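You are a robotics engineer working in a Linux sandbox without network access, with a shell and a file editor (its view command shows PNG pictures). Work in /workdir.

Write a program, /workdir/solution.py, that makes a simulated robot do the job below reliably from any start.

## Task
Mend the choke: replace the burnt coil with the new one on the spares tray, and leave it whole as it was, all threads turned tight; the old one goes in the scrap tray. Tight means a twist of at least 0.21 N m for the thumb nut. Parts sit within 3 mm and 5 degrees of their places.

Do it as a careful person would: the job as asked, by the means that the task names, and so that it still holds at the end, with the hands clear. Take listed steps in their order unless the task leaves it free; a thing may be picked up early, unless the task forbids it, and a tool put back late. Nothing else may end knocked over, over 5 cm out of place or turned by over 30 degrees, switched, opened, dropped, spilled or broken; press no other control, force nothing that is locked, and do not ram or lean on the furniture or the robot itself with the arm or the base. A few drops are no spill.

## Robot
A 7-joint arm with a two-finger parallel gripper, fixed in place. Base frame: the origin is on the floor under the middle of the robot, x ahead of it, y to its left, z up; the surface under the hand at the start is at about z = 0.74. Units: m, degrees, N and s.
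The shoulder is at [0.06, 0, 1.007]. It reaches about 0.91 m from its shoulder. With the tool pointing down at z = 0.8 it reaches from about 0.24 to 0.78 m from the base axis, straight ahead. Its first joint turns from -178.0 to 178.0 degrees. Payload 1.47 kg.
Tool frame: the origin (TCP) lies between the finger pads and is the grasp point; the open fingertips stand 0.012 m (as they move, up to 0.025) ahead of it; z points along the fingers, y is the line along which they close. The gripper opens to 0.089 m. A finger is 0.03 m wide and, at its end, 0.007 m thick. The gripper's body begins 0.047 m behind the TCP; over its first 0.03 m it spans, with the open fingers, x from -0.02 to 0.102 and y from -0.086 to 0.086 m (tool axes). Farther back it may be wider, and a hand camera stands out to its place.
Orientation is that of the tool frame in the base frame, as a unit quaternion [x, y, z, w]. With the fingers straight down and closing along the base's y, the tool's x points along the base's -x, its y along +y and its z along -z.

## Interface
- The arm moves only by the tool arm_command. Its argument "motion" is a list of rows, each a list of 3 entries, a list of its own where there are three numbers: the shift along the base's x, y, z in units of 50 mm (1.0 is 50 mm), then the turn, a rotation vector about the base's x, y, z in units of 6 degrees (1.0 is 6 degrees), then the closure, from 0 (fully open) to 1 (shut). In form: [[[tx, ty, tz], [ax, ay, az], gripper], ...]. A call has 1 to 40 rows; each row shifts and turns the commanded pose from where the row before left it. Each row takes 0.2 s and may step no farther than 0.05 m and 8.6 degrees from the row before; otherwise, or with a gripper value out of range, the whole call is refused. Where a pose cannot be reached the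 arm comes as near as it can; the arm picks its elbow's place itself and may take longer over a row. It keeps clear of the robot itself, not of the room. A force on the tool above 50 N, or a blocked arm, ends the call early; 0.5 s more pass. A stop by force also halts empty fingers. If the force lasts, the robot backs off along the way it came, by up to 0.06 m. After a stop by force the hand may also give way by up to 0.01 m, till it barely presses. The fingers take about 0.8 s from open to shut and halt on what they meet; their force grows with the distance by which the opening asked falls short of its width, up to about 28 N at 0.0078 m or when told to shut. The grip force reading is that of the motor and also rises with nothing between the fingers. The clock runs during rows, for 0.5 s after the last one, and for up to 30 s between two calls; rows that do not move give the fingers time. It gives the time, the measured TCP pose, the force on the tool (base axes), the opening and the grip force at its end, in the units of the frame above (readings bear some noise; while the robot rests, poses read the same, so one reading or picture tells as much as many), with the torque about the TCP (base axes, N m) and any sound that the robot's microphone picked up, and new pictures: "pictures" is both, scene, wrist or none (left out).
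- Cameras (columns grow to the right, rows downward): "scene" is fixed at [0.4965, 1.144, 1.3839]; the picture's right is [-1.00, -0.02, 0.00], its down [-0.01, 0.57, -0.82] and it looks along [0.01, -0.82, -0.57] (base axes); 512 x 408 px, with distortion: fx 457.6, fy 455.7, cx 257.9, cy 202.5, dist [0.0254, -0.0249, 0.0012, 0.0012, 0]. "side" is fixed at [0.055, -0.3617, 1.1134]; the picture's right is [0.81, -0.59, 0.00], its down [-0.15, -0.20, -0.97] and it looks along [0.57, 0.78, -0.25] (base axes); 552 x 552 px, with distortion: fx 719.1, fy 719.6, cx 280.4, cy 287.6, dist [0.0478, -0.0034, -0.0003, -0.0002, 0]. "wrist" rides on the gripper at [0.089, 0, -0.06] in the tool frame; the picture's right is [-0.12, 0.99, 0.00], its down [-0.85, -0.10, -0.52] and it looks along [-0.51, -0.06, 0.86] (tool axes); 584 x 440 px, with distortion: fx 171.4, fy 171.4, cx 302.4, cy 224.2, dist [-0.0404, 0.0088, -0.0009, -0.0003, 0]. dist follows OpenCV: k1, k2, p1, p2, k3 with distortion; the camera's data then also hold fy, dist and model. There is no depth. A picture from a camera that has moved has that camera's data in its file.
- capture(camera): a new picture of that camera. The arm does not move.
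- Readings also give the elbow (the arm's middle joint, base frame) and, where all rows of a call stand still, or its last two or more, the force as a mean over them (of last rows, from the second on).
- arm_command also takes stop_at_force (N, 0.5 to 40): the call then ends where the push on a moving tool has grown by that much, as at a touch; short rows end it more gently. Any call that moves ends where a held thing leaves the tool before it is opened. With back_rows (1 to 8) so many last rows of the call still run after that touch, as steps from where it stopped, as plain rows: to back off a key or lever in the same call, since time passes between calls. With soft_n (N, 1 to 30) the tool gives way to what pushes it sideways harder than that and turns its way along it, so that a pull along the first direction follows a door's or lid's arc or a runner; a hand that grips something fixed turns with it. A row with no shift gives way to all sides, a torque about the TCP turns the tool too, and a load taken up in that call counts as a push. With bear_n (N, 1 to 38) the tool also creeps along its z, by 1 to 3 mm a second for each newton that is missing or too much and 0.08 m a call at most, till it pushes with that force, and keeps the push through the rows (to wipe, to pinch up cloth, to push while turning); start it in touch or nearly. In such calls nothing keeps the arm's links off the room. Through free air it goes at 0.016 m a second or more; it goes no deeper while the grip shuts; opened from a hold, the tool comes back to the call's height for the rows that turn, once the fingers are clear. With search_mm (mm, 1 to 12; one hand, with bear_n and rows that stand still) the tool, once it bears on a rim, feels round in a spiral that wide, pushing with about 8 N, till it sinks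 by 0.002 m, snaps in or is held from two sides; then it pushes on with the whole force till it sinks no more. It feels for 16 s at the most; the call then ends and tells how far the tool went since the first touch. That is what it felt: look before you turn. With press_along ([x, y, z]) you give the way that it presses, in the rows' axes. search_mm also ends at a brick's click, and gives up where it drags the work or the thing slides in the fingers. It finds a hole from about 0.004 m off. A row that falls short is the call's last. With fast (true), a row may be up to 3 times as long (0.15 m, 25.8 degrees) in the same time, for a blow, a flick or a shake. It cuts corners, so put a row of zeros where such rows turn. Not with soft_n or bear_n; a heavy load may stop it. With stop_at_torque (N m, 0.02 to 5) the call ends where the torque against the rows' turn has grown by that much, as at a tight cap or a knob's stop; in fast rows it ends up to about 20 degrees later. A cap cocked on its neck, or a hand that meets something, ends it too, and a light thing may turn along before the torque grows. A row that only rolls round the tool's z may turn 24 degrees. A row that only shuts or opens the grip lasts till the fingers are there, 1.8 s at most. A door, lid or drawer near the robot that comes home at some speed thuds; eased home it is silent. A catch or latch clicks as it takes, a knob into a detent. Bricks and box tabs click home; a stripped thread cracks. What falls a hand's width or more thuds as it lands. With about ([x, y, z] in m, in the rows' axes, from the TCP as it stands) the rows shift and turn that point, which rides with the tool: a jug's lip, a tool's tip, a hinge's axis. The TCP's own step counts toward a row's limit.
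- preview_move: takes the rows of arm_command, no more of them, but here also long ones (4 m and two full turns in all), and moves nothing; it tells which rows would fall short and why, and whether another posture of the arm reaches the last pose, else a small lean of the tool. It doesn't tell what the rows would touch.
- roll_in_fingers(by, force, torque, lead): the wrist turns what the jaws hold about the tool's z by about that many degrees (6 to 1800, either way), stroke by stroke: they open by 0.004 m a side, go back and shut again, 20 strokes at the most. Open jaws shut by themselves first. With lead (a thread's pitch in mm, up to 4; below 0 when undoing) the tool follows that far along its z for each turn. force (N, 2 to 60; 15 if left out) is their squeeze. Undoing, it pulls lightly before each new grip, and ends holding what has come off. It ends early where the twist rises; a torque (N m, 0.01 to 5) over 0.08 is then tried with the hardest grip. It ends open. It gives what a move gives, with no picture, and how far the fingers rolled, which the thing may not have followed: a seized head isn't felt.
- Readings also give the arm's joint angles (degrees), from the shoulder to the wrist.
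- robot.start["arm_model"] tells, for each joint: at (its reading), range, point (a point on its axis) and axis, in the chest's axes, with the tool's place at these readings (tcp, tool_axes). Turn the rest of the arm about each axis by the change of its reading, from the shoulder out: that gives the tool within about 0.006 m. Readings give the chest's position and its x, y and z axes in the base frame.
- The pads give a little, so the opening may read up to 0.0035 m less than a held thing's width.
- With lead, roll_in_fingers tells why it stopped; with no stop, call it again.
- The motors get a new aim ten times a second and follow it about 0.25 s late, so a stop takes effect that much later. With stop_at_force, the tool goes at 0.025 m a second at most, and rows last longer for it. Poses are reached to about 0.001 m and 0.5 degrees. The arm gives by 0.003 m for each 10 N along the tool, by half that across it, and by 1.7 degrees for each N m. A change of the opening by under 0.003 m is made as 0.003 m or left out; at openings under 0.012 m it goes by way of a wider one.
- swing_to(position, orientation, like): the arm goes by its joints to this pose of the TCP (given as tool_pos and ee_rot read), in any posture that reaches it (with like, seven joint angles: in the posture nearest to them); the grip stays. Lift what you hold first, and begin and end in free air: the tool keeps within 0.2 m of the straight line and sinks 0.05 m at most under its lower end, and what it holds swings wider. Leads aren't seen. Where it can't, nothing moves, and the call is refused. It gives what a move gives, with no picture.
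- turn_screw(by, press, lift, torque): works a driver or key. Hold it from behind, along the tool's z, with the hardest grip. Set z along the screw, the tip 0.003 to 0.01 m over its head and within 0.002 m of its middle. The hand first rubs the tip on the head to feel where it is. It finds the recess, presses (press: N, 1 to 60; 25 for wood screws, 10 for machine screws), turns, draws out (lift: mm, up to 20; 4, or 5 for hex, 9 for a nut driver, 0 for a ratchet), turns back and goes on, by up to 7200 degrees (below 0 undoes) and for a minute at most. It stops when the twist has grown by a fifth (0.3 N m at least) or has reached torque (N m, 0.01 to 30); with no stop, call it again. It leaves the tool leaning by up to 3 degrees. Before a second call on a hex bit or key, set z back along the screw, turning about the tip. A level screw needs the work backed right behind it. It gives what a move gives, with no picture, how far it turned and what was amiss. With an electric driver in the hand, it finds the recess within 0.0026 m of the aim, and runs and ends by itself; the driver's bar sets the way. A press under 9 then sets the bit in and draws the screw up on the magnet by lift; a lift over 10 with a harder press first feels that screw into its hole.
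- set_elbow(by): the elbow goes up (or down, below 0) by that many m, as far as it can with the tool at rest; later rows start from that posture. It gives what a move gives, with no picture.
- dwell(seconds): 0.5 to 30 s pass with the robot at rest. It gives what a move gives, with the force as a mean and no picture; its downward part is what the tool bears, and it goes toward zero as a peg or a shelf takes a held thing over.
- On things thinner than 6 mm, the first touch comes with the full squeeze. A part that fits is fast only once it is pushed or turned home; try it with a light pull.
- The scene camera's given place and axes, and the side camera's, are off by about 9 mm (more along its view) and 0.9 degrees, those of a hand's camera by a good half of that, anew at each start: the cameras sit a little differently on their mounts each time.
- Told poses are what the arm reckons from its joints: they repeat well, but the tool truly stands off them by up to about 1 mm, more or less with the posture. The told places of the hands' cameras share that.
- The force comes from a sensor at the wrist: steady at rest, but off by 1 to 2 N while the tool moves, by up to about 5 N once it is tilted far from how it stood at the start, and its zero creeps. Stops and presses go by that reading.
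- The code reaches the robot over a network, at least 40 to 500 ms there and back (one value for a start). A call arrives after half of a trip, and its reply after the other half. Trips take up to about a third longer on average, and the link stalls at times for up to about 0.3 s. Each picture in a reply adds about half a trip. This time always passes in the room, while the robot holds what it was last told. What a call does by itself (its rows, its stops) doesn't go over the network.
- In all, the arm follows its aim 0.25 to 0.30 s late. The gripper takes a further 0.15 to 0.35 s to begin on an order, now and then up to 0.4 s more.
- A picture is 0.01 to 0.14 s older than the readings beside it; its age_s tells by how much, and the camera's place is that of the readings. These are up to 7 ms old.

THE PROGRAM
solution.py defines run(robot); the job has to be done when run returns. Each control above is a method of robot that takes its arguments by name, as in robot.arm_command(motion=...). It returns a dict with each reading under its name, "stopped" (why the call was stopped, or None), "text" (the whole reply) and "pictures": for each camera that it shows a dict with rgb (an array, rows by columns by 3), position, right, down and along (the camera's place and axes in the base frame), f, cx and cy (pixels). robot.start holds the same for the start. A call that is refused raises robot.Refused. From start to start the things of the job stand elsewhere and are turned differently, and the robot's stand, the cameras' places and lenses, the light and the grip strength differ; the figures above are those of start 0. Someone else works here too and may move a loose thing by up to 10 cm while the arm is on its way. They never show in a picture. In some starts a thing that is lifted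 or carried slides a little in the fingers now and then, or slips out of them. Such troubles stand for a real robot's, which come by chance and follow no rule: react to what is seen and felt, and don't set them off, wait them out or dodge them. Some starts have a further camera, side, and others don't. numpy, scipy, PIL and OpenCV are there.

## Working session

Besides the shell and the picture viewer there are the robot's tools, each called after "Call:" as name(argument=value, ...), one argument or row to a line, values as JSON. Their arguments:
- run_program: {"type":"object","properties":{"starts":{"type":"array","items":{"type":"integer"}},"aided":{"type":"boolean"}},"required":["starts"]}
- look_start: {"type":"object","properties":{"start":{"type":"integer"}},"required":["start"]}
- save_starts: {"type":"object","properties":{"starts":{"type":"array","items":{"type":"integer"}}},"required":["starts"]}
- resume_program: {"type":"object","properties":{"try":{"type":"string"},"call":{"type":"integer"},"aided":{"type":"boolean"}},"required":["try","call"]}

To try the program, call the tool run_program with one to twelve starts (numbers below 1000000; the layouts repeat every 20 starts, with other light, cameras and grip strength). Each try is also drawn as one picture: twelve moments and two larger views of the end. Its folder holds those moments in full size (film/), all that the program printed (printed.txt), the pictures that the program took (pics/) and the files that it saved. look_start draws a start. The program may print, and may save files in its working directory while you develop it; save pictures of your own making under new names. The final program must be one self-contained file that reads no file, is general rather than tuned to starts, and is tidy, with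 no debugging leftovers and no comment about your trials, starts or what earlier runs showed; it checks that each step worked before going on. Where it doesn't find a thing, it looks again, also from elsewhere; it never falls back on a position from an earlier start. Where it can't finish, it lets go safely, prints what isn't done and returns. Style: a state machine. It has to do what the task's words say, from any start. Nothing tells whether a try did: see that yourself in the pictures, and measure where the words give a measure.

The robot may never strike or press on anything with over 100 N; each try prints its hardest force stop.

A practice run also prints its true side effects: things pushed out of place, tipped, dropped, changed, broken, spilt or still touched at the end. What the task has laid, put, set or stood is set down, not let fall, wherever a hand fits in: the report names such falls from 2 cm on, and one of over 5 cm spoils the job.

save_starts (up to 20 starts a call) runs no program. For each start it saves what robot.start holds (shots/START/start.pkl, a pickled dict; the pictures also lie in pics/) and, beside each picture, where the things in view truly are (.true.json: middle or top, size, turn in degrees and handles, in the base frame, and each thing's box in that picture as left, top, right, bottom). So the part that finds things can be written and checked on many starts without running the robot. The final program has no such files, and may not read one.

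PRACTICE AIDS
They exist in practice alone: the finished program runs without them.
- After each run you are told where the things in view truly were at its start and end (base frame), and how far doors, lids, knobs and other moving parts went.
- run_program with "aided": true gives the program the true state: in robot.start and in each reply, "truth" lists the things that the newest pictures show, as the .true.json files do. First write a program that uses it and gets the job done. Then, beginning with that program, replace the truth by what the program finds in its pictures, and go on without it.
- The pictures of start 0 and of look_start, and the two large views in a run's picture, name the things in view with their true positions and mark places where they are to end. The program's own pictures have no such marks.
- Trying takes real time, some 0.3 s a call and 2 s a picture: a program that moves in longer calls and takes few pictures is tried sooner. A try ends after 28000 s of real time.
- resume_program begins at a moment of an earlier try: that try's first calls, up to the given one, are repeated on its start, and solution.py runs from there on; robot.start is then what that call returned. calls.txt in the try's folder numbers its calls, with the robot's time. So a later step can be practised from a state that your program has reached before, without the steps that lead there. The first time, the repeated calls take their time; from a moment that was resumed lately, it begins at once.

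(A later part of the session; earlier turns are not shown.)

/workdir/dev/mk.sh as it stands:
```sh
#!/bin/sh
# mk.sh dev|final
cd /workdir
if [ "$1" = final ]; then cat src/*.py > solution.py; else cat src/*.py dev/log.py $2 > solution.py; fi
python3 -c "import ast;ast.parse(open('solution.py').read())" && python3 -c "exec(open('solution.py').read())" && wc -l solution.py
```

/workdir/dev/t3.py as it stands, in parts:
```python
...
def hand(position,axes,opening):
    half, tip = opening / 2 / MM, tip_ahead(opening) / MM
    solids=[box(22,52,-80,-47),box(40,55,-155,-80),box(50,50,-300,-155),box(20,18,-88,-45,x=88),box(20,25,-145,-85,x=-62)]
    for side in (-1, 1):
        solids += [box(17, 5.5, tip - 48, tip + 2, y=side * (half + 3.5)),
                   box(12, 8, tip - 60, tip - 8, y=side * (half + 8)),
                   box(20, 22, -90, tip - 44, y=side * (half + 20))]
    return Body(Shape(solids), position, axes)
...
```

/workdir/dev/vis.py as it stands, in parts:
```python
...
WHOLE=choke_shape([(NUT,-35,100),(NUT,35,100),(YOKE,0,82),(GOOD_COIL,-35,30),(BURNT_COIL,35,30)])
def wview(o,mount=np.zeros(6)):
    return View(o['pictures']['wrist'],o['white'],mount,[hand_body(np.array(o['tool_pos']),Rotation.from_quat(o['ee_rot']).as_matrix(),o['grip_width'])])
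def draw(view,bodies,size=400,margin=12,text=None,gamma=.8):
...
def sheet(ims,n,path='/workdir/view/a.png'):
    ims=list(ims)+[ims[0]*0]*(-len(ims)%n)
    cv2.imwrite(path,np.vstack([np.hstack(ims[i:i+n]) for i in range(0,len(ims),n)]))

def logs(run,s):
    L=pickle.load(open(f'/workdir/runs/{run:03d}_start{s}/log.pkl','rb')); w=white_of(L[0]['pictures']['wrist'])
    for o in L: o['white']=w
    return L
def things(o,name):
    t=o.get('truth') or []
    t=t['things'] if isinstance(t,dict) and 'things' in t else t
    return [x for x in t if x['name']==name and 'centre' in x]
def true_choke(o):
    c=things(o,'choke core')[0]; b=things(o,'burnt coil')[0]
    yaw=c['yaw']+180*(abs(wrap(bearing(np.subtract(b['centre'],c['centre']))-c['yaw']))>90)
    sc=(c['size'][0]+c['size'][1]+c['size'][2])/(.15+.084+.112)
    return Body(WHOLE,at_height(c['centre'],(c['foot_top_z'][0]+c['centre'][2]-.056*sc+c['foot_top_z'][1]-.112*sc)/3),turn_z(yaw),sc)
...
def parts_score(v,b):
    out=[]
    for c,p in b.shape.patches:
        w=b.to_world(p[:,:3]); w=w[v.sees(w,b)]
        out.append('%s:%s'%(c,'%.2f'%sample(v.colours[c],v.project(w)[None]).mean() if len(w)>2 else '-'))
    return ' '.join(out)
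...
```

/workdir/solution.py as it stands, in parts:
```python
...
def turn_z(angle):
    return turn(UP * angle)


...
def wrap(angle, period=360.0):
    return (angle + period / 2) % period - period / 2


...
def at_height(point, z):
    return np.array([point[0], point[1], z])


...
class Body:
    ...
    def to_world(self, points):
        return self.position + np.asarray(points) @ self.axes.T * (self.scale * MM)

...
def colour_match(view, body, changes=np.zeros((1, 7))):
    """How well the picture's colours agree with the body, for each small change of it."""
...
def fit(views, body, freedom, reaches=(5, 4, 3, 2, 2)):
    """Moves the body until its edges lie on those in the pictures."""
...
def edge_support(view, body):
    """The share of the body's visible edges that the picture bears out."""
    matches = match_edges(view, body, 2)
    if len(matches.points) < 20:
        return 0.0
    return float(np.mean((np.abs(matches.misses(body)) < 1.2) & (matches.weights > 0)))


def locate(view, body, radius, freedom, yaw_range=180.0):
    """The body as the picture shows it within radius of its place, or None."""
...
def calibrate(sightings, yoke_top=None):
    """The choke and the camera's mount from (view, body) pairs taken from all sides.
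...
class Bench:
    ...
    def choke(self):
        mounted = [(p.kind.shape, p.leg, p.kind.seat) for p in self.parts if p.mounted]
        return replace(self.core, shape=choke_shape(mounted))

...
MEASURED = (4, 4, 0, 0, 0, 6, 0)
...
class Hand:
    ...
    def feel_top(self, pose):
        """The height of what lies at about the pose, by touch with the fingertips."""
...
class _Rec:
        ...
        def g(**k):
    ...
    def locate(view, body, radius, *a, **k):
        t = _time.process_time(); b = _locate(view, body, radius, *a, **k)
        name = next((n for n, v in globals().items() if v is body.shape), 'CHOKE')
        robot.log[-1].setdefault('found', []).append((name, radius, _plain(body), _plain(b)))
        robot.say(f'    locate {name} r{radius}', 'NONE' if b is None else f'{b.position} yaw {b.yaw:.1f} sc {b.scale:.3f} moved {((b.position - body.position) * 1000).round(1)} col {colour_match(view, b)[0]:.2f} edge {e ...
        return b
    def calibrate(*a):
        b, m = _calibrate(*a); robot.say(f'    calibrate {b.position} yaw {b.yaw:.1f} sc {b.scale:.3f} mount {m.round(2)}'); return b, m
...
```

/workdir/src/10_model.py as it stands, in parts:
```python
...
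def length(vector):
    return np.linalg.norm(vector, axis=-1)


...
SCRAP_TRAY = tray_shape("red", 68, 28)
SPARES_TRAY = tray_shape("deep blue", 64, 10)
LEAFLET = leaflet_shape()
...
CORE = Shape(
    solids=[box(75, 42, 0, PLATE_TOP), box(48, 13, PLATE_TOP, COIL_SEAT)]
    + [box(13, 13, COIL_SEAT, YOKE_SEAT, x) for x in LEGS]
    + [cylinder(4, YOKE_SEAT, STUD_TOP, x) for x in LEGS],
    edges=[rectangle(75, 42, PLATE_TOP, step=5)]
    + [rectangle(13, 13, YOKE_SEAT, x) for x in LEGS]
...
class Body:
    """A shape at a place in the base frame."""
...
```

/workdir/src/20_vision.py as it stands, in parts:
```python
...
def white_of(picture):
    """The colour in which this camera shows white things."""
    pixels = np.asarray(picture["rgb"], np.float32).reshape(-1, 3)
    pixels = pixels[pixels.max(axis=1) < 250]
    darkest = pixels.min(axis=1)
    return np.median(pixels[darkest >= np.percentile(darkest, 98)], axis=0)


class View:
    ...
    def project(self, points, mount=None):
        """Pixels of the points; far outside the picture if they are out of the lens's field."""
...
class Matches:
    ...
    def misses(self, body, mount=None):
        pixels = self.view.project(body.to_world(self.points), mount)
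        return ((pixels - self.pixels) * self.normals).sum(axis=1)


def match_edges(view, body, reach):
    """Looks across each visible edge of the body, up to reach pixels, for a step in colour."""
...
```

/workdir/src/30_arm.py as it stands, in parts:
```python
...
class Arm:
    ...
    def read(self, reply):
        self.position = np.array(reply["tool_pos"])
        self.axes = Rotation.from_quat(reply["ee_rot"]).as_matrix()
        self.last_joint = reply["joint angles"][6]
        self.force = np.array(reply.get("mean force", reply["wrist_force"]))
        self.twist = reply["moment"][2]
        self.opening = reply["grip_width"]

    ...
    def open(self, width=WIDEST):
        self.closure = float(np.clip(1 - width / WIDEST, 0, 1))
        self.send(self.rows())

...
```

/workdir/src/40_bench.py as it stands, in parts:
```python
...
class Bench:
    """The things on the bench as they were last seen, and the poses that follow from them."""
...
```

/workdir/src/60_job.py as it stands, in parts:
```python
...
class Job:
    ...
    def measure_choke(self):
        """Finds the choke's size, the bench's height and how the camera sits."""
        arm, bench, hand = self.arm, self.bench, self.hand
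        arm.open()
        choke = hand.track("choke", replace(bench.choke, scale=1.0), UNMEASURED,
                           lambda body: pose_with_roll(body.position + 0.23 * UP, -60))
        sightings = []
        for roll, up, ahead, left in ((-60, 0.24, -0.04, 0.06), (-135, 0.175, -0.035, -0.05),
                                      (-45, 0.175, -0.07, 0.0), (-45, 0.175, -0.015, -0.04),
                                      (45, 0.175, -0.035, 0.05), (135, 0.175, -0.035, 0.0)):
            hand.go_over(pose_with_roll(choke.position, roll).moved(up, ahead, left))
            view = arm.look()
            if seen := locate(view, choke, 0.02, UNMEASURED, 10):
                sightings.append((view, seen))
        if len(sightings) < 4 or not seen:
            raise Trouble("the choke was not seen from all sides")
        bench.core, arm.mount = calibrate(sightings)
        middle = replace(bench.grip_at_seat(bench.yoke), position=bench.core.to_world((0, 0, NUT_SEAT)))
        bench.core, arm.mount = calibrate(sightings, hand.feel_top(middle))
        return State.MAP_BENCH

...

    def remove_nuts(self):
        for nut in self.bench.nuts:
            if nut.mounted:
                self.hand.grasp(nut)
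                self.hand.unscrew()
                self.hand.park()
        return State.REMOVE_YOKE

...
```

Call:
run_program(
  starts=[0,1,7,15],
  aided=true,
)

```text
start 0: the program ran to its end; ended at 410 s after 210 calls; force stops 0; side effects: none; picture: runs/013_start0/film.png
truly, at the start (base frame, m): choke core middle [0.608, 0.352, 0.799], turned -33.0 degrees; coil middle [0.577, 0.372, 0.797], turned -33.0 degrees; coil middle [0.493, 0.652, 0.77], turned 68.0 degrees; yoke bar middle [0.608, 0.352, 0.836], turned -33.0 degrees; thumb nut middle [0.577, 0.372, 0.854], turned -33.0 degrees; thumb nut middle [0.639, 0.332, 0.854], turned -33.0 degrees; burnt coil middle [0.639, 0.331, 0.797], turned -33.0 degrees; scrap tray top [0.566, 0.101, 0.744], turned -90.0 degrees; scrap tray middle [0.566, 0.101, 0.753], turned -90.0 degrees
truly, at the end (base frame, m): choke core middle [0.608, 0.352, 0.799], turned -33.0 degrees; coil middle [0.577, 0.372, 0.797], turned -33.0 degrees; coil middle [0.411, 0.435, 0.767], turned 22.0 degrees; yoke bar middle [0.568, 0.232, 0.75], turned -55.0 degrees; thumb nut middle [0.467, 0.273, 0.748], turned 65.0 degrees; thumb nut middle [0.464, 0.456, 0.748], turned 120.0 degrees; burnt coil middle [0.568, 0.101, 0.769], turned 0.0 degrees; scrap tray top [0.566, 0.101, 0.744], turned -90.0 degrees; scrap tray middle [0.566, 0.101, 0.753], turned -90.0 degrees; spares tray middle [0.512, 0.649, 0.746], turned -75.0 degrees
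FIT_NEW_COIL: a part slipped out of the fingers
FIT_NEW_COIL: there is no room for the hand at the new coil
FIT_NEW_COIL: there is no room for the hand at the new coil
Not done: FIT_NEW_COIL, FIT_YOKE, FIT_NUTS, INSPECT

start 1: the program ran to its end; ended at 638 s after 308 calls; force stops 0; side effects: none; picture: runs/013_start1/film.png
truly, at the start (base frame, m): choke core middle [0.453, 0.541, 0.793], turned -156.0 degrees; coil middle [0.417, 0.762, 0.763], turned 136.0 degrees; coil middle [0.419, 0.526, 0.791], turned -156.0 degrees; yoke bar middle [0.454, 0.541, 0.83], turned -156.0 degrees; thumb nut middle [0.488, 0.557, 0.848], turned -156.0 degrees; thumb nut middle [0.419, 0.526, 0.848], turned -156.0 degrees; burnt coil middle [0.488, 0.557, 0.791], turned -156.0 degrees; scrap tray top [0.359, 0.345, 0.737], turned -165.0 degrees; scrap tray middle [0.359, 0.345, 0.747], turned -165.0 degrees; leaflet middle [0.675, 0.299, 0.87], turned -98.0 degrees
truly, at the end (base frame, m): choke core middle [0.453, 0.543, 0.793], turned -155.0 degrees; coil middle [0.31, 0.488, 0.759], turned 153.0 degrees; coil middle [0.419, 0.527, 0.79], turned -155.0 degrees; yoke bar middle [0.51, 0.328, 0.743], turned -144.0 degrees; thumb nut middle [0.31, 0.609, 0.741], turned 69.0 degrees; thumb nut middle [0.51, 0.427, 0.741], turned 45.0 degrees; burnt coil middle [0.355, 0.347, 0.763], turned -166.0 degrees; scrap tray top [0.359, 0.345, 0.737], turned -165.0 degrees; scrap tray middle [0.359, 0.345, 0.747], turned -165.0 degrees; spares tray middle [0.413, 0.78, 0.738], turned -90.0 degrees
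FIT_NEW_COIL: the choke is not to be found
FIT_NEW_COIL: the choke is not to be found
FIT_NEW_COIL: the choke is not to be found
Not done: FIT_NEW_COIL, FIT_YOKE, FIT_NUTS, INSPECT

start 7: the program ran to its end; ended at 645 s after 334 calls; force stops 0; side effects: none; picture: runs/013_start7/film.png
truly, at the start (base frame, m): choke core middle [0.335, -0.414, 0.791], turned -126.0 degrees; coil middle [0.687, -0.376, 0.761], turned 126.0 degrees; coil middle [0.313, -0.445, 0.789], turned -126.0 degrees; yoke bar middle [0.335, -0.414, 0.829], turned -126.0 degrees; thumb nut middle [0.357, -0.384, 0.846], turned -126.0 degrees; thumb nut middle [0.313, -0.445, 0.846], turned -126.0 degrees; burnt coil middle [0.357, -0.384, 0.789], turned -126.0 degrees; scrap tray top [0.067, -0.435, 0.735], turned 170.0 degrees; leaflet middle [0.362, -0.626, 0.866], turned -169.0 degrees; spares tray middle [0.696, -0.358, 0.736], turned -124.0 degrees
truly, at the end (base frame, m): choke core middle [0.344, -0.408, 0.791], turned -127.0 degrees; coil middle [0.367, -0.379, 0.789], turned 53.0 degrees; coil middle [0.322, -0.438, 0.789], turned -127.0 degrees; yoke bar middle [0.537, -0.323, 0.745], turned -30.0 degrees; thumb nut middle [0.432, -0.252, 0.74], turned -69.0 degrees; thumb nut middle [0.245, -0.32, 0.74], turned 139.0 degrees; burnt coil middle [0.07, -0.435, 0.761], turned -100.0 degrees; scrap tray top [0.067, -0.435, 0.735], turned 170.0 degrees; spares tray middle [0.699, -0.356, 0.736], turned -124.0 degrees; leaflet middle [0.362, -0.626, 0.866], turned -169.0 degrees
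REMOVE_YOKE: a part slipped out of the fingers
FIT_YOKE: the yoke did not go on to its seat
FIT_YOKE: the yoke did not go on to its seat
e 1174, in free_hand
    hand.park()
    ~~~~~~~~~^^
  File "solution.py", line 1058, in park
    self.set_down(self.bench.parking_for(part, 5 * round(self.arm.pose.tilt / 5)))
    ~~~~~~~~~~~~~^^^^^^^^^^^^^^^^^^^^^^^^^^^^^^^^^^^^^^^^^^^^^^^^^^^^^^^^^^^^^^^^^
  File "solution.py", line 1049, in set_down
    self.go_over(grip)
    ~~~~~~~~~~~~^^^^^^
  File "solution.py", line 948, in go_over
    self.arm.travel(pose, self.safe_height)
    ~~~~~~~~~~~~~~~^^^^^^^^^^^^^^^^^^^^^^^^
  File "solution.py", line 790, in travel
    stop = self.send(rows)
  File "solution.py", line 729, in send
    raise Trouble("a part slipped out of the fingers")
<run_path>.Trouble: a part slipped out of the fingers

start 15: the program ran to its end; ended at 835 s after 439 calls; force stops 0; side effects: none; picture: runs/013_start15/film.png
truly, at the start (base frame, m): choke core middle [0.355, 0.432, 0.808], turned -114.0 degrees; coil middle [0.444, 0.768, 0.778], turned 51.0 degrees; coil middle [0.341, 0.398, 0.805], turned -114.0 degrees; yoke bar middle [0.355, 0.432, 0.844], turned -114.0 degrees; thumb nut middle [0.37, 0.465, 0.861], turned -114.0 degrees; thumb nut middle [0.341, 0.399, 0.861], turned -114.0 degrees; burnt coil middle [0.37, 0.465, 0.805], turned -114.0 degrees; scrap tray top [0.435, 0.16, 0.754], turned -98.0 degrees; scrap tray middle [0.435, 0.16, 0.764], turned -98.0 degrees; leaflet middle [0.719, 0.374, 0.886], turned -82.0 degrees
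truly, at the end (base frame, m): choke core middle [0.345, 0.423, 0.808], turned -116.0 degrees; coil middle [0.36, 0.455, 0.805], turned 64.0 degrees; coil middle [0.329, 0.39, 0.805], turned -116.0 degrees; yoke bar middle [0.345, 0.423, 0.844], turned -116.0 degrees; thumb nut middle [0.309, 0.601, 0.757], turned -113.0 degrees; thumb nut middle [0.462, 0.342, 0.757], turned -124.0 degrees; burnt coil middle [0.432, 0.16, 0.779], turned 170.0 degrees; scrap tray top [0.435, 0.16, 0.754], turned -98.0 degrees; leaflet middle [0.719, 0.374, 0.886], turned -82.0 degrees; scrap tray middle [0.435, 0.16, 0.764], turned -98.0 degrees
FIT_YOKE: the yoke did not go on to its seat
FIT_NUTS: the thumb nut did not go on to its seat
FIT_NUTS: the thumb nut did not go on to its seat
FIT_NUTS: the thumb nut did not go on to its seat
Not done: FIT_NUTS, INSPECT
```

```bash
cd /workdir && python3 - <<'E'
p='dev/vis.py'; s=open(p).read()
s=s.replace('''; w=white_of(L[0]['pictures']['wrist'])
''','''
    if 'rgb' not in L[0]['pictures']['wrist']:
        for c in ('wrist','scene','side'):
            for o,f in zip([o for o in L if c in o['pictures']],sorted(glob.glob(f'/workdir/runs/{run:03d}_start{s}/pics/*_{c}.png'),key=lambda f:int(f.split('/')[-1].split('_')[0]))):
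                o['pictures'][c]['rgb']=cv2.imread(f)[...,::-1]
    w=white_of(L[0]['pictures']['wrist'])
''')
s=s.replace("def wview(o,mount=np.zeros(6)):\n","def wview(o,mount=None):\n    mount=o.get('mount',np.zeros(6)) if mount is None else mount\n")
s+='''
def bench_of(o):
    b=Bench(); b.core=Body(CORE,*o['core'])
    for p,(m,pl) in zip(b.parts,o['parts']): p.mounted=m; p.body=pl and Body(p.kind.shape,*pl)
    b.scrap_tray,b.spares_tray,b.leaflet=[pl and Body(sh,*pl) for sh,pl in zip((SCRAP_TRAY,SPARES_TRAY,LEAFLET),o['others'])]
    return b
def tool(o): return np.array(o['tool_pos']),Rotation.from_quat(o['ee_rot']).as_matrix()
def carried(o):
    if o.get('held') is None: return None
    p,R=tool(o); h=o['hold']; return Body(Bench().parts[o['held']].kind.shape,p+R@h[0],R@h[1],h[2])
def raw(o,text=None,size=None):
    im=np.ascontiguousarray(o['pictures']['wrist']['rgb'][...,::-1])
    if size: im=cv2.resize(im,(size,size*3//4),interpolation=cv2.INTER_AREA)
    if text: cv2.putText(im,text,(3,16),0,.5,(0,255,255),1)
    return im
'''
open(p,'w').write(s)
E
for s in 0 1 7 15; do grep calibrate runs/013_start$s/trace.txt; done; grep -B6 -A12 "left the" runs/013_start0/trace.txt | cut -c1-230; grep -B5 -A6 "left the" runs/013_start7/trace.txt | cut -c1-230
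```

```text
    calibrate [0.6075 0.3506 0.7425] yaw -33.5 sc 1.044 mount [ 0.43  3.9   1.68  0.04  0.16 -0.34]
    calibrate [0.6074 0.3504 0.7385] yaw -33.9 sc 1.067 mount [ 0.03  7.41  2.34  0.7   0.35 -0.32]
    calibrate [0.4536 0.5415 0.7343] yaw 24.6 sc 1.062 mount [-5.08  2.59  1.28  0.21 -0.35  0.13]
    calibrate [0.454  0.5416 0.7333] yaw 24.7 sc 1.071 mount [-12.08   6.48   1.69   0.73   0.02  -0.07]
    calibrate [ 0.3345 -0.4142  0.7303] yaw 54.1 sc 1.061 mount [-7.3   4.16  4.01  0.15  0.01 -0.05]
    calibrate [ 0.3343 -0.414   0.7341] yaw 53.9 sc 1.046 mount [-15.41   8.68   6.27  -0.55   0.18   0.01]
    calibrate [0.3548 0.4321 0.7558] yaw 66.6 sc 1.021 mount [-3.9   4.77  3.96 -0.05  0.15  0.39]
    calibrate [0.3551 0.4319 0.7507] yaw 66.3 sc 1.028 mount [-6.59  7.41 10.58 -0.11 -0.2   0.47]
#186 t368.9 fit_new_coil/fit_part/grasp/approach/move 11 _force=6 p[0.4911,0.6491,0.7964] h67.8 t19.6,-0.1 j-11 F[0.1,0.4,0.0] M-0.01 w0.0751 g0 
#187 t369.7 fit_new_coil/fit_part/grasp/approach/move 1 _force=6 p[0.4914,0.6476,0.7961] h68.2 t20.3,0.1 j-11 F[0.1,0.6,-0.1] M-0.01 w0.0751 g0 
#188 t370.5 fit_new_coil/fit_part/grasp/approach/move 1 _force=6 p[0.4912,0.6479,0.7973] h67.9 t19.9,-0.1 j-11 F[0.3,0.9,0.2] M-0.01 w0.0751 g0 
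#189 t371.7 fit_new_coil/fit_part/grasp/tare/rest 3  p[0.4912,0.648,0.7969] h67.9 t20.0,-0.0 j-11 F[0.2,0.5,-0.2] M-0.01 w0.0751 g0 
#190 t373.6 fit_new_coil/fit_part/grasp/shut_on/shut/open 1  p[0.4914,0.648,0.797] h67.9 t20.0,-0.0 j-11 F[0.2,0.4,-0.0] M-0.04 w0.0528 g28 
#191 t377.0 fit_new_coil/fit_part/park/set_down/go_over/travel 14  p[0.4451,0.3705,0.9327] h44.1 t19.8,0.2 j0 F[0.3,0.5,-4.0] M-0.03 w0.0528 g28 
#192 t379.1 fit_new_coil/fit_part/park/set_down/move 27 _force=5 p[0.4456,0.3708,0.8965] h43.7 t20.1,0.1 j2 F[0.3,0.3,-0.1] M-0.02 w0.026 g2 in row 8: the held thing left the tool; the commanded pose is  heard=thud
#193 t380.3 free_hand/rest 3  p[0.4457,0.3707,0.8964] h43.6 t20.1,-0.0 j2 F[0.2,0.5,0.1] M-0.02 w0.0 g17 
#194 t381.9 free_hand/release/open 1  p[0.4457,0.3707,0.8964] h43.6 t20.1,-0.0 j2 F[0.3,0.5,0.1] M-0.02 w0.0757 g0 
#195 t382.9 free_hand/release/move 2  p[0.4451,0.37,0.9312] h43.6 t20.1,-0.0 j1 F[0.2,0.4,0.0] M-0.03 w0.0757 g0 
#196 t383.9 free_hand/go_over/travel 2  p[0.4455,0.3705,0.9314] h43.6 t20.1,-0.0 j1 F[0.3,0.5,-0.2] M-0.03 w0.0757 g0 
#197 t385.9 fit_new_coil/fit_part/grasp/sight/track/look_over/go_over/travel 7  p[0.4093,0.3367,0.9035] h43.8 t0.2,-0.2 j1 F[0.4,0.5,0.1] M0.0 w0.0757 g0 
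#198 PICTURE 19 fit_new_coil/fit_part/grasp/sight/track/look_over/look
    locate GOOD_COIL r0.02 NONE 0.0s
    locate GOOD_COIL r0.15 NONE 0.1s
#199 t387.8 fit_new_coil/fit_part/grasp/sight/track/look_over/go_over/travel 5  p[0.4099,0.3357,0.9933] h43.7 t-0.1,0.2 j0 F[0.3,0.5,-0.2] M-0.02 w0.0757 g0 
#200 PICTURE 20 fit_new_coil/fit_part/grasp/sight/track/look_over/look
    locate GOOD_COIL r0.02 NONE 0.0s
    locate GOOD_COIL r0.15 NONE 0.1s
#184 t364.4 remove_yoke/take_off/draw_off/ease 14 _force=12.0 p[0.3472,-0.4039,0.8477] h-126.4 t-0.5,0.9 j72 F[-0.3,-0.1,-4.1] M0.0 w0.0277 g28 in row 5: the force on the tool changed by as much as was aske
#185 t365.6 remove_yoke/take_off/draw_off/ease/rest 3  p[0.3474,-0.4042,0.8487] h-126.3 t-0.5,0.7 j72 F[-0.4,-0.0,-4.1] M0.0 w0.0277 g28 
#186 t366.4 remove_yoke/take_off/draw_off/ease 1  p[0.3474,-0.4042,0.8487] h-126.3 t-0.5,0.7 j72 F[-0.5,-0.1,-4.1] M0.0 w0.0277 g28 
#187 t369.5 remove_yoke/take_off/draw_off/ease 13 _force=12.0 p[0.3472,-0.4046,0.889] h-126.3 t-0.4,0.7 j72 F[-0.1,0.1,-4.2] M0.0 w0.0277 g27 
#188 t372.7 remove_yoke/park/set_down/go_over/travel 13  p[0.5133,-0.4083,0.9017] h-42.2 t-0.1,-0.2 j6 F[-0.2,0.1,-4.0] M0.0 w0.0277 g28 
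#189 t377.6 remove_yoke/park/set_down/move 27 _force=5 p[0.5136,-0.4081,0.7929] h-41.9 t0.0,0.1 j7 F[-0.2,-0.2,-0.3] M0.01 w0.0 g21 in row 23: the held thing left the tool; the commanded pose is
#190 t378.7 free_hand/rest 3  p[0.5136,-0.4081,0.7931] h-41.9 t0.0,0.1 j7 F[-0.0,-0.1,-0.1] M0.01 w0.0 g21 
#191 t380.5 free_hand/release/open 1  p[0.5136,-0.4081,0.7931] h-41.9 t0.0,0.1 j7 F[-0.0,-0.1,-0.1] M0.01 w0.0495 g0 
#192 t381.4 free_hand/release/move 2  p[0.5131,-0.408,0.8278] h-41.9 t0.0,0.1 j6 F[-0.1,-0.2,-0.6] M0.0 w0.0495 g0 
#193 t382.8 free_hand/go_over/travel 3  p[0.5135,-0.4082,0.8996] h-41.9 t0.0,0.1 j5 F[-0.4,-0.1,-0.3] M0.0 w0.0495 g0 
#194 t386.3 scrap_burnt_coil/take_off/grasp/sight_choke/track/look_over/go_over/travel 15  p[0.4041,-0.3384,0.899] h-125.9 t0.1,-0.2 j82 F[0.1,-0.1,-0.2] M0.01 w0.0495 g0 
#195 PICTURE 14 scrap_burnt_coil/take_off/grasp/sight_choke/track/look_over/look
--
#329 t636.5 fit_yoke/fit_part/thread_on 10 bear_n=4,rch_mm=3 p[0.3543,-0.4104,0.8821] h-130.1 t-0.3,0.0 j71 F[-0.5,-0.0,-0.0] M0.03 w0.0277 g28  the tool went since the first touch=[-0.0005, -0.0026, -0.0003]
#330 t637.6 fit_yoke/fit_part/thread_on/ease 20 _force=4.0 p[0.3541,-0.4102,0.8821] h-128.9 t-0.2,0.1 j70 F[-0.6,0.2,-1.4] M0.01 w0.0277 g28 in row 3: the force on the tool changed by as much as was aske
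#331 t638.8 fit_yoke/fit_part/thread_on/ease/rest 3  p[0.354,-0.4102,0.8821] h-128.9 t-0.3,0.0 j70 F[-0.2,-0.1,-2.4] M0.0 w0.0277 g28 
#332 t639.9 free_hand/rest 3  p[0.3541,-0.4102,0.8821] h-128.9 t-0.3,0.0 j70 F[-0.3,0.1,-3.0] M-0.01 w0.0277 g28 
#333 t640.9 free_hand/draw_off/ease 2 _force=12.0 p[0.3538,-0.4097,0.8873] h-128.9 t-0.3,0.0 j70 F[-0.4,0.0,-4.2] M-0.01 w0.0277 g28 
#334 t644.7 free_hand/park/set_down/go_over/travel 14  p[0.5154,-0.3277,0.9021] h-35.7 t0.1,-0.1 j-2 F[-0.4,-0.3,-0.1] M0.0 w0.0 g22 in row 14: the held thing left the tool; the commanded pose is heard=thud
Traceback (most recent call last):
  File "solution.py", line 1156, in run
    state = getattr(self, state.name.lower())()
  File "solution.py", line 1286, in fit_yoke
    self.fit_part(self.bench.yoke)
    ~~~~~~~~~~~~~^^^^^^^^^^^^^^^^^
```

View /workdir/runs/013_start0/film.png

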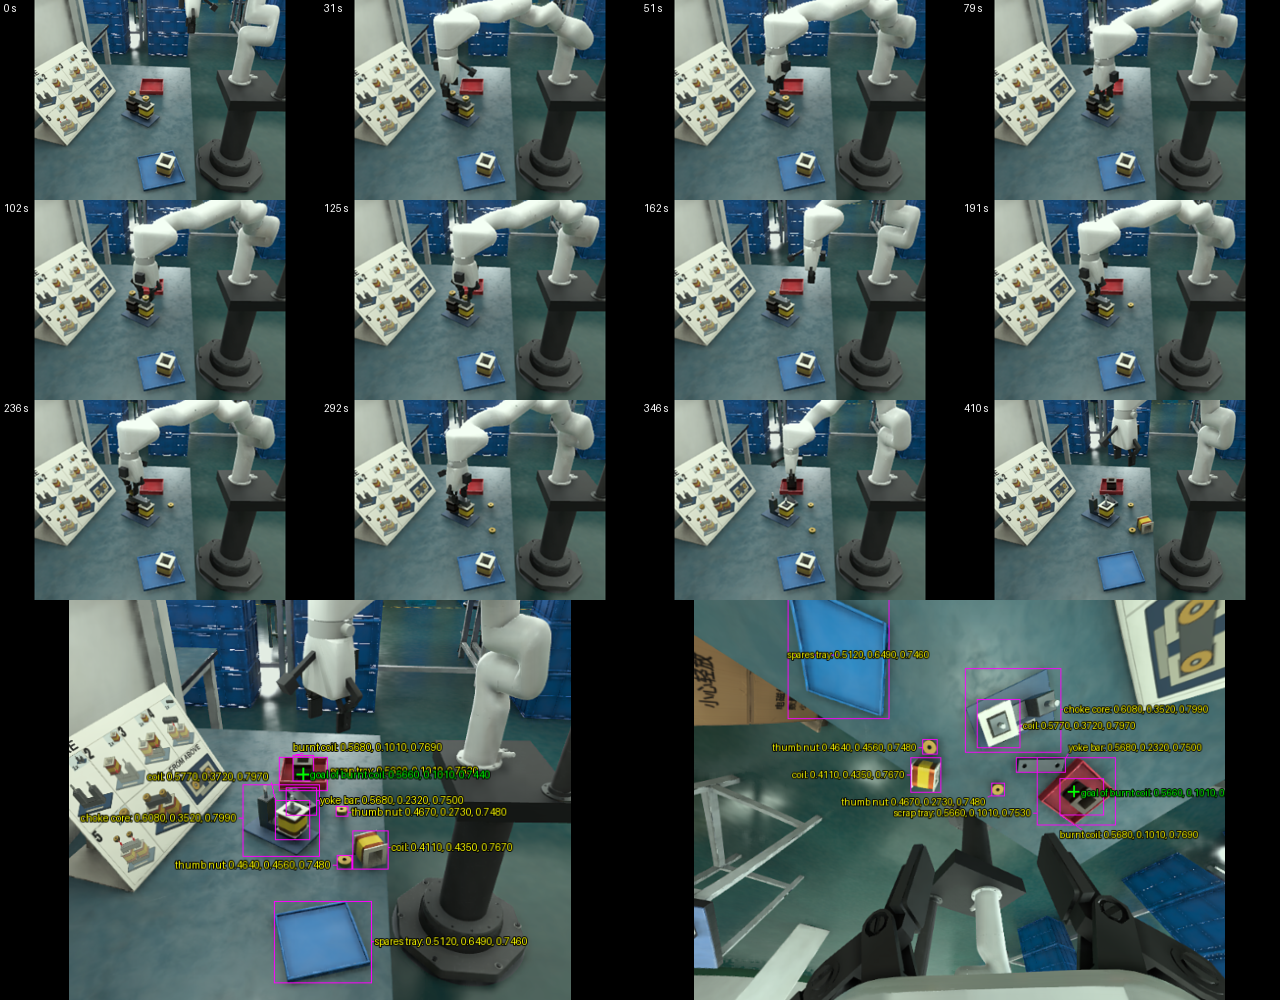

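```bash
cd /workdir && python3 - <<'E'
p='src/60_job.py'; s=open(p).read()
s=s.replace("calibrate(sightings, hand.feel_top(middle))","calibrate([(view, bench.core) for view, _ in sightings],\n                                          hand.feel_top(middle))")
open(p,'w').write(s)
E
cd dev; cat > t7.py <<'E'
from vis import *
import re
ims=[]
for s in (0,1,7,15):
    L=logs(13,s); T=true_choke(L[0])
    S=[(wview(o),Body(WHOLE,*o['found'][0][3])) for o in L if o['tag']=='measure_choke/look' and o['found'][0][3]]
    o=[o for o in L if o['tag'].startswith('remove_nuts')][0]; top=Body(WHOLE,*o['core']).to_world((0,0,100))[2]
    def rep(b,m): print(s,len(S),((b.position-T.position)*1000).round(1),'yaw %.1f sc %.3f (%.3f)'%(wrap(b.yaw-T.yaw),b.scale/T.scale,T.scale),m.round(2),[round(edge_support(v,b),2) for v,_ in S])
    b,m=calibrate(S); rep(b,m); b,m=calibrate([(v,b) for v,_ in S],top); rep(b,m)
    for i,o in enumerate(L):
        if 'sight_choke' in o['tag'] and things(o,'choke core'):
            B=bench_of(o); c=things(o,'choke core')[0]; v=wview(o,m)
            if o['held'] is not None: v.blockers.append(carried(o))
            t=Body(B.choke.shape,at_height(c['centre'],b.position[2]),turn_z(b.yaw+wrap(c['yaw']-b.yaw,180)),b.scale)
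            f=locate(v,t,.02,MEASURED,10); g=f or fit([v],t,MEASURED)
            print('  ',i,o['tag'][:14],'NONE' if f is None else '    ',((g.position-t.position)[:2]*1000).round(1),'%.1f col %.2f edge %.2f'%(wrap(g.yaw-t.yaw),colour_match(v,g)[0],edge_support(v,g)), parts_score(v,g) if f is None else '')
            if o['held'] is not None and (s,o['held']) not in [k for k,_ in ims]: ims.append(((s,o['held']),draw(v,[g,carried(o)],420,text=f'{s} {i}')))
sheet([i for _,i in ims],3)
E
python3 t7.py
```

```text
0 6 [-0.5 -1.4  2.4] yaw -0.5 sc 0.992 (1.052) [ 0.43  3.9   1.68  0.04  0.16 -0.34] [0.83, 0.9, 0.84, 0.85, 0.84, 0.91]
0 6 [-0.5 -1.4  0.8] yaw -0.5 sc 0.991 (1.052) [ 0.48  3.03  3.17  0.04  0.14 -0.36] [0.82, 0.89, 0.84, 0.85, 0.84, 0.92]
   11 remove_nuts/gr      [-1.3 -1.3] -0.9 col 0.77 edge 0.86 
   12 remove_nuts/gr      [-0.5 -1.4] -0.4 col 0.82 edge 0.81 
   13 remove_yoke/ta      [ 0.  -1.6] -0.7 col 0.80 edge 0.88 
   14 scrap_burnt_co      [-0.1 -2.1] 0.1 col 0.85 edge 0.83 
1 6 [0.6 0.5 1.1] yaw 0.6 sc 0.993 (1.069) [-5.08  2.59  1.28  0.21 -0.35  0.13] [0.88, 0.86, 0.82, 0.87, 0.83, 0.9]
1 6 [0.6 0.5 1. ] yaw 0.5 sc 0.993 (1.069) [-4.91  2.59  1.25  0.21 -0.4   0.16] [0.89, 0.87, 0.81, 0.89, 0.84, 0.89]
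   11 remove_nuts/gr NONE [0.5 0.6] 0.4 col 0.78 edge 0.82 brass:1.00 brass:0.62 steel:1.00 white:0.99 yellow:0.00 dull:1.00 dull:- blue:0.90 bench:1.00
   12 remove_nuts/gr      [0.8 0.9] 0.5 col 0.81 edge 0.84 
   13 remove_yoke/ta      [0.  0.2] 0.6 col 0.80 edge 0.89 
   14 scrap_burnt_co      [-0.2 -0.2] 1.6 col 0.84 edge 0.77 
   21 fit_new_coil/f NONE [-0.2 -1.2] 0.8 col 0.72 edge 0.82 white:0.45 yellow:0.62 blue:0.77 bench:0.94
   22 fit_new_coil/f      [ 0.4 -0.6] 0.5 col 0.80 edge 0.81 
   23 fit_new_coil/f NONE [-0.1 -1.7] 0.7 col 0.79 edge 0.88 white:0.71 yellow:0.63 blue:0.74 bench:0.94
   26 fit_new_coil/f NONE [-0. -1.] 0.8 col 0.76 edge 0.81 white:0.57 yellow:0.64 blue:0.77 bench:0.94
   27 fit_new_coil/f      [-1.3 -0.9] 0.5 col 0.79 edge 0.83 
   28 fit_new_coil/f NONE [-0.3 -1.4] 0.4 col 0.82 edge 0.86 white:0.76 yellow:0.63 blue:0.78 bench:0.97
   31 fit_new_coil/f NONE [-0.1 -1.6] 0.9 col 0.78 edge 0.84 white:0.65 yellow:0.65 blue:0.76 bench:0.95
   32 fit_new_coil/f      [ 0.2 -1. ] -0.4 col 0.80 edge 0.90 
   33 fit_new_coil/f NONE [-0.6 -1.3] -0.2 col 0.82 edge 0.75 white:0.76 yellow:0.55 blue:0.80 bench:0.97
7 6 [-0.5 -0.2 -1.1] yaw 0.1 sc 0.992 (1.069) [-7.3   4.16  4.01  0.15  0.01 -0.05] [0.86, 0.78, 0.91, 0.82, 0.83, 0.8]
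7 6 [-0.5 -0.2  1.2] yaw 0.1 sc 0.992 (1.069) [-7.33  5.35  2.04  0.15  0.02 -0.04] [0.86, 0.78, 0.9, 0.82, 0.83, 0.8]
   11 remove_nuts/gr      [-0.3 -0.5] 0.4 col 0.92 edge 0.88 
   12 remove_nuts/gr      [-0.5  0.2] -0.5 col 0.82 edge 0.81 
   13 remove_yoke/ta      [ 0.3 -0.8] 0.2 col 0.83 edge 0.84 
   14 scrap_burnt_co NONE [-0.9 -1.1] -1.4 col 0.75 edge 0.70 white:1.00 yellow:0.13 dull:1.00 dull:- blue:0.98 bench:0.96
   21 fit_new_coil/f      [-0.3  0.1] -1.0 col 0.79 edge 0.67 
   22 fit_new_coil/f      [-2.3 -1.6] 0.2 col 0.85 edge 0.82 
   25 fit_yoke/fit_p NONE [-0.2  0.7] -0.2 col 0.58 edge 0.48 white:1.00 yellow:- white:0.10 yellow:0.56 blue:0.99 bench:1.00
   26 fit_yoke/fit_p      [-1.3 -1.5] -0.8 col 0.75 edge 0.66 
   29 fit_yoke/fit_p NONE [-0.6  0.5] -0.1 col 0.78 edge 0.41 white:1.00 yellow:- white:0.82 yellow:0.66 blue:1.00 bench:1.00
   30 fit_yoke/fit_p      [ 0.  -0.5] -2.0 col 0.75 edge 0.69 
15 5 [-0.2  0.1  6.1] yaw 0.6 sc 0.986 (1.035) [-3.9   4.77  3.96 -0.05  0.15  0.39] [0.76, 0.75, 0.84, 0.83, 0.85]
15 5 [-0.2  0.1  1.7] yaw 0.7 sc 0.986 (1.035) [-4.02  2.19  7.44 -0.07  0.23  0.34] [0.74, 0.8, 0.84, 0.78, 0.82]
   11 remove_nuts/gr      [-0.5 -0.3] 0.7 col 0.70 edge 0.88 
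   12 remove_nuts/gr      [-0.3  0.6] 0.3 col 0.84 edge 0.80 
   13 remove_yoke/ta      [-0.4  0.3] 0.5 col 0.74 edge 0.92 
   14 scrap_burnt_co      [-0.7  0.1] 0.7 col 0.86 edge 0.83 
   21 fit_new_coil/f NONE [0.8 0.3] 0.1 col 0.81 edge 0.84 white:0.75 yellow:0.52 blue:0.82 bench:0.93
   22 fit_new_coil/f      [-0.6  1.2] -0.6 col 0.77 edge 0.75 
   23 fit_new_coil/f NONE [0.8 0.1] -0.1 col 0.87 edge 0.78 white:1.00 yellow:0.51 blue:0.84 bench:0.90
   24 fit_new_coil/f      [1.2 0.9] 0.0 col 0.82 edge 0.92 
   27 fit_yoke/fit_p NONE [-0.7 -0.5] -0.1 col 0.71 edge 0.65 white:0.75 yellow:0.46 white:1.00 yellow:- blue:0.98 bench:1.00
   28 fit_yoke/fit_p NONE [-0.8  1.1] -0.4 col 0.73 edge 0.66 white:0.99 yellow:0.28 white:1.00 yellow:- blue:0.64 bench:0.97
   31 fit_yoke/fit_p NONE [ 0.2 -0.4] -0.2 col 0.69 edge 0.64 white:0.75 yellow:0.53 white:1.00 yellow:- blue:0.79 bench:1.00
   34 fit_nuts/fit_p      [-0.3  0.4] -0.2 col 0.78 edge 0.85 
   37 fit_nuts/fit_p      [-0.3  0.3] -0.2 col 0.81 edge 0.82 
   40 fit_nuts/fit_p      [-0.9  1. ] -0.5 col 0.76 edge 0.80 
```

View /workdir/view/a.png

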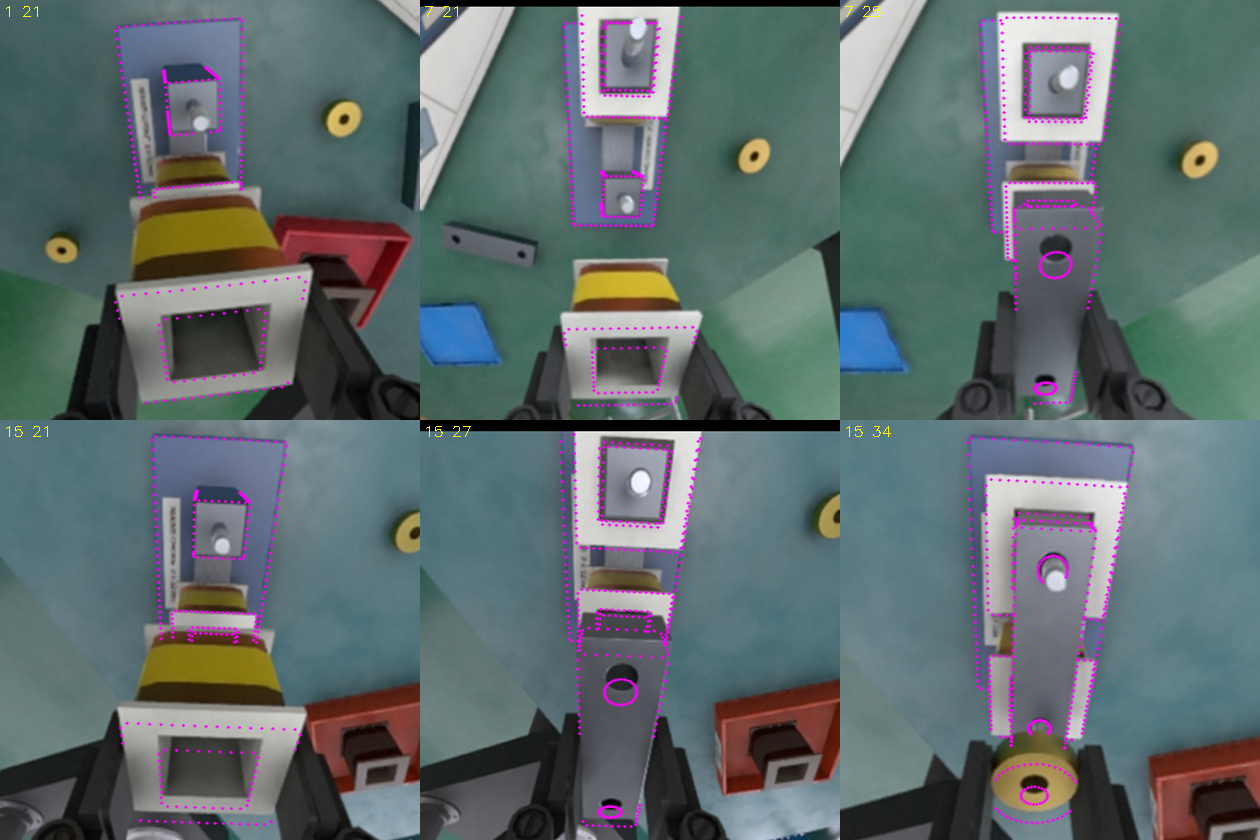

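```bash
cd /workdir/dev; cat > t8.py <<'E'
from vis import *
import sol
D=[]
for s in (0,1,7,15):
    L=logs(13,s); T=true_choke(L[0])
    S=[(wview(o),Body(WHOLE,*o['found'][0][3])) for o in L if o['tag']=='measure_choke/look' and o['found'][0][3]]
    o=[o for o in L if o['tag'].startswith('remove_nuts')][0]; top=Body(WHOLE,*o['core']).to_world((0,0,100))[2]
    b,m=calibrate(S); D.append((s,T,[v for v,_ in S],b,top)); print(s,'touch err',(top-T.to_world((0,0,100))[2])*1000)
for s,T,V,b,top in D:
    b,m=calibrate([(v,b) for v in V],top)
    R={}
    for v in V:
        M=match_edges(v,b,2); P=M.points; miss=M.misses(b)
        for i,p in enumerate(P):
            if M.weights[i]<=0: continue
            cx=35*np.sign(p[0]); q=p-[cx,0,0]; z=p[2]
            if z==8: n,d=('plateX',[np.sign(p[0]),0,0]) if abs(p[0])>74.9 else ('plateY',[0,np.sign(p[1]),0])
            elif z==115: n,d=('nut' if length(q[:2])>10 else 'nuthole'),[*(q[:2]/length(q[:2])),0]
            elif z==100: n,d=('yokeX',[np.sign(p[0]),0,0]) if abs(p[0])>47.9 else ('yokeY',[0,np.sign(p[1]),0])
            elif z==78 and abs(q[:2]).max()>24: n,d=('coilX%+d'%(np.sign(q[0]*cx)),[np.sign(q[0]),0,0]) if abs(q[0])>24.9 else ('coilY',[0,np.sign(q[1]),0]); n=('g' if cx<0 else 'b')+n
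            else: continue
            g=((v.project(b.to_world(p+np.array(d)))-v.project(b.to_world(p)))*M.normals[i]).sum()
            R.setdefault(n,[]).append(-miss[i]/g)
    print(s,'%.3f'%(b.scale/T.scale),' '.join('%s %.2f'%(k,np.median(R[k])) for k in sorted(R)))
E
python3 t8.py; python3 - <<'E'
import sys; sys.path.insert(0,'/workdir/dev')
from vis import *
L=logs(13,7); ims=[]
for i in (6,9):
    o=L[i]; v=wview(o); b=Body(WHOLE,*o['found'][0][3]); ims.append(draw(v,b,640))
sheet(ims,2)
E
```

```text
0 touch err -0.08844915628758443
1 touch err 0.34834051617826933
7 touch err 0.31473445444540893
15 touch err 0.30734449991698387
0 0.991 bcoilX+1 0.54 bcoilX-1 0.06 bcoilY 0.09 gcoilX+1 1.27 gcoilX-1 -0.59 gcoilY 0.48 nut -0.38 nuthole -0.04 plateX -0.52 plateY 0.13 yokeX 0.09 yokeY 0.13
1 0.993 bcoilX+1 0.85 bcoilX-1 -0.32 bcoilY 0.26 gcoilX+1 1.07 gcoilX-1 -0.44 gcoilY 0.34 nut -0.43 nuthole 0.00 plateX 0.01 plateY -0.04 yokeX 0.29 yokeY -0.10
7 0.992 bcoilX+1 1.00 bcoilX-1 -0.86 bcoilY 0.27 gcoilX+1 0.95 gcoilX-1 -0.41 gcoilY 0.57 nut -0.36 nuthole -0.01 plateX -0.20 plateY -0.34 yokeX 0.25 yokeY 0.03
15 0.986 bcoilX+1 0.21 bcoilX-1 -0.72 bcoilY 0.36 gcoilX+1 0.76 gcoilX-1 -0.30 gcoilY 0.20 nut -0.30 nuthole -0.04 plateX -0.11 plateY -0.17 yokeX 0.44 yokeY -0.02
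```

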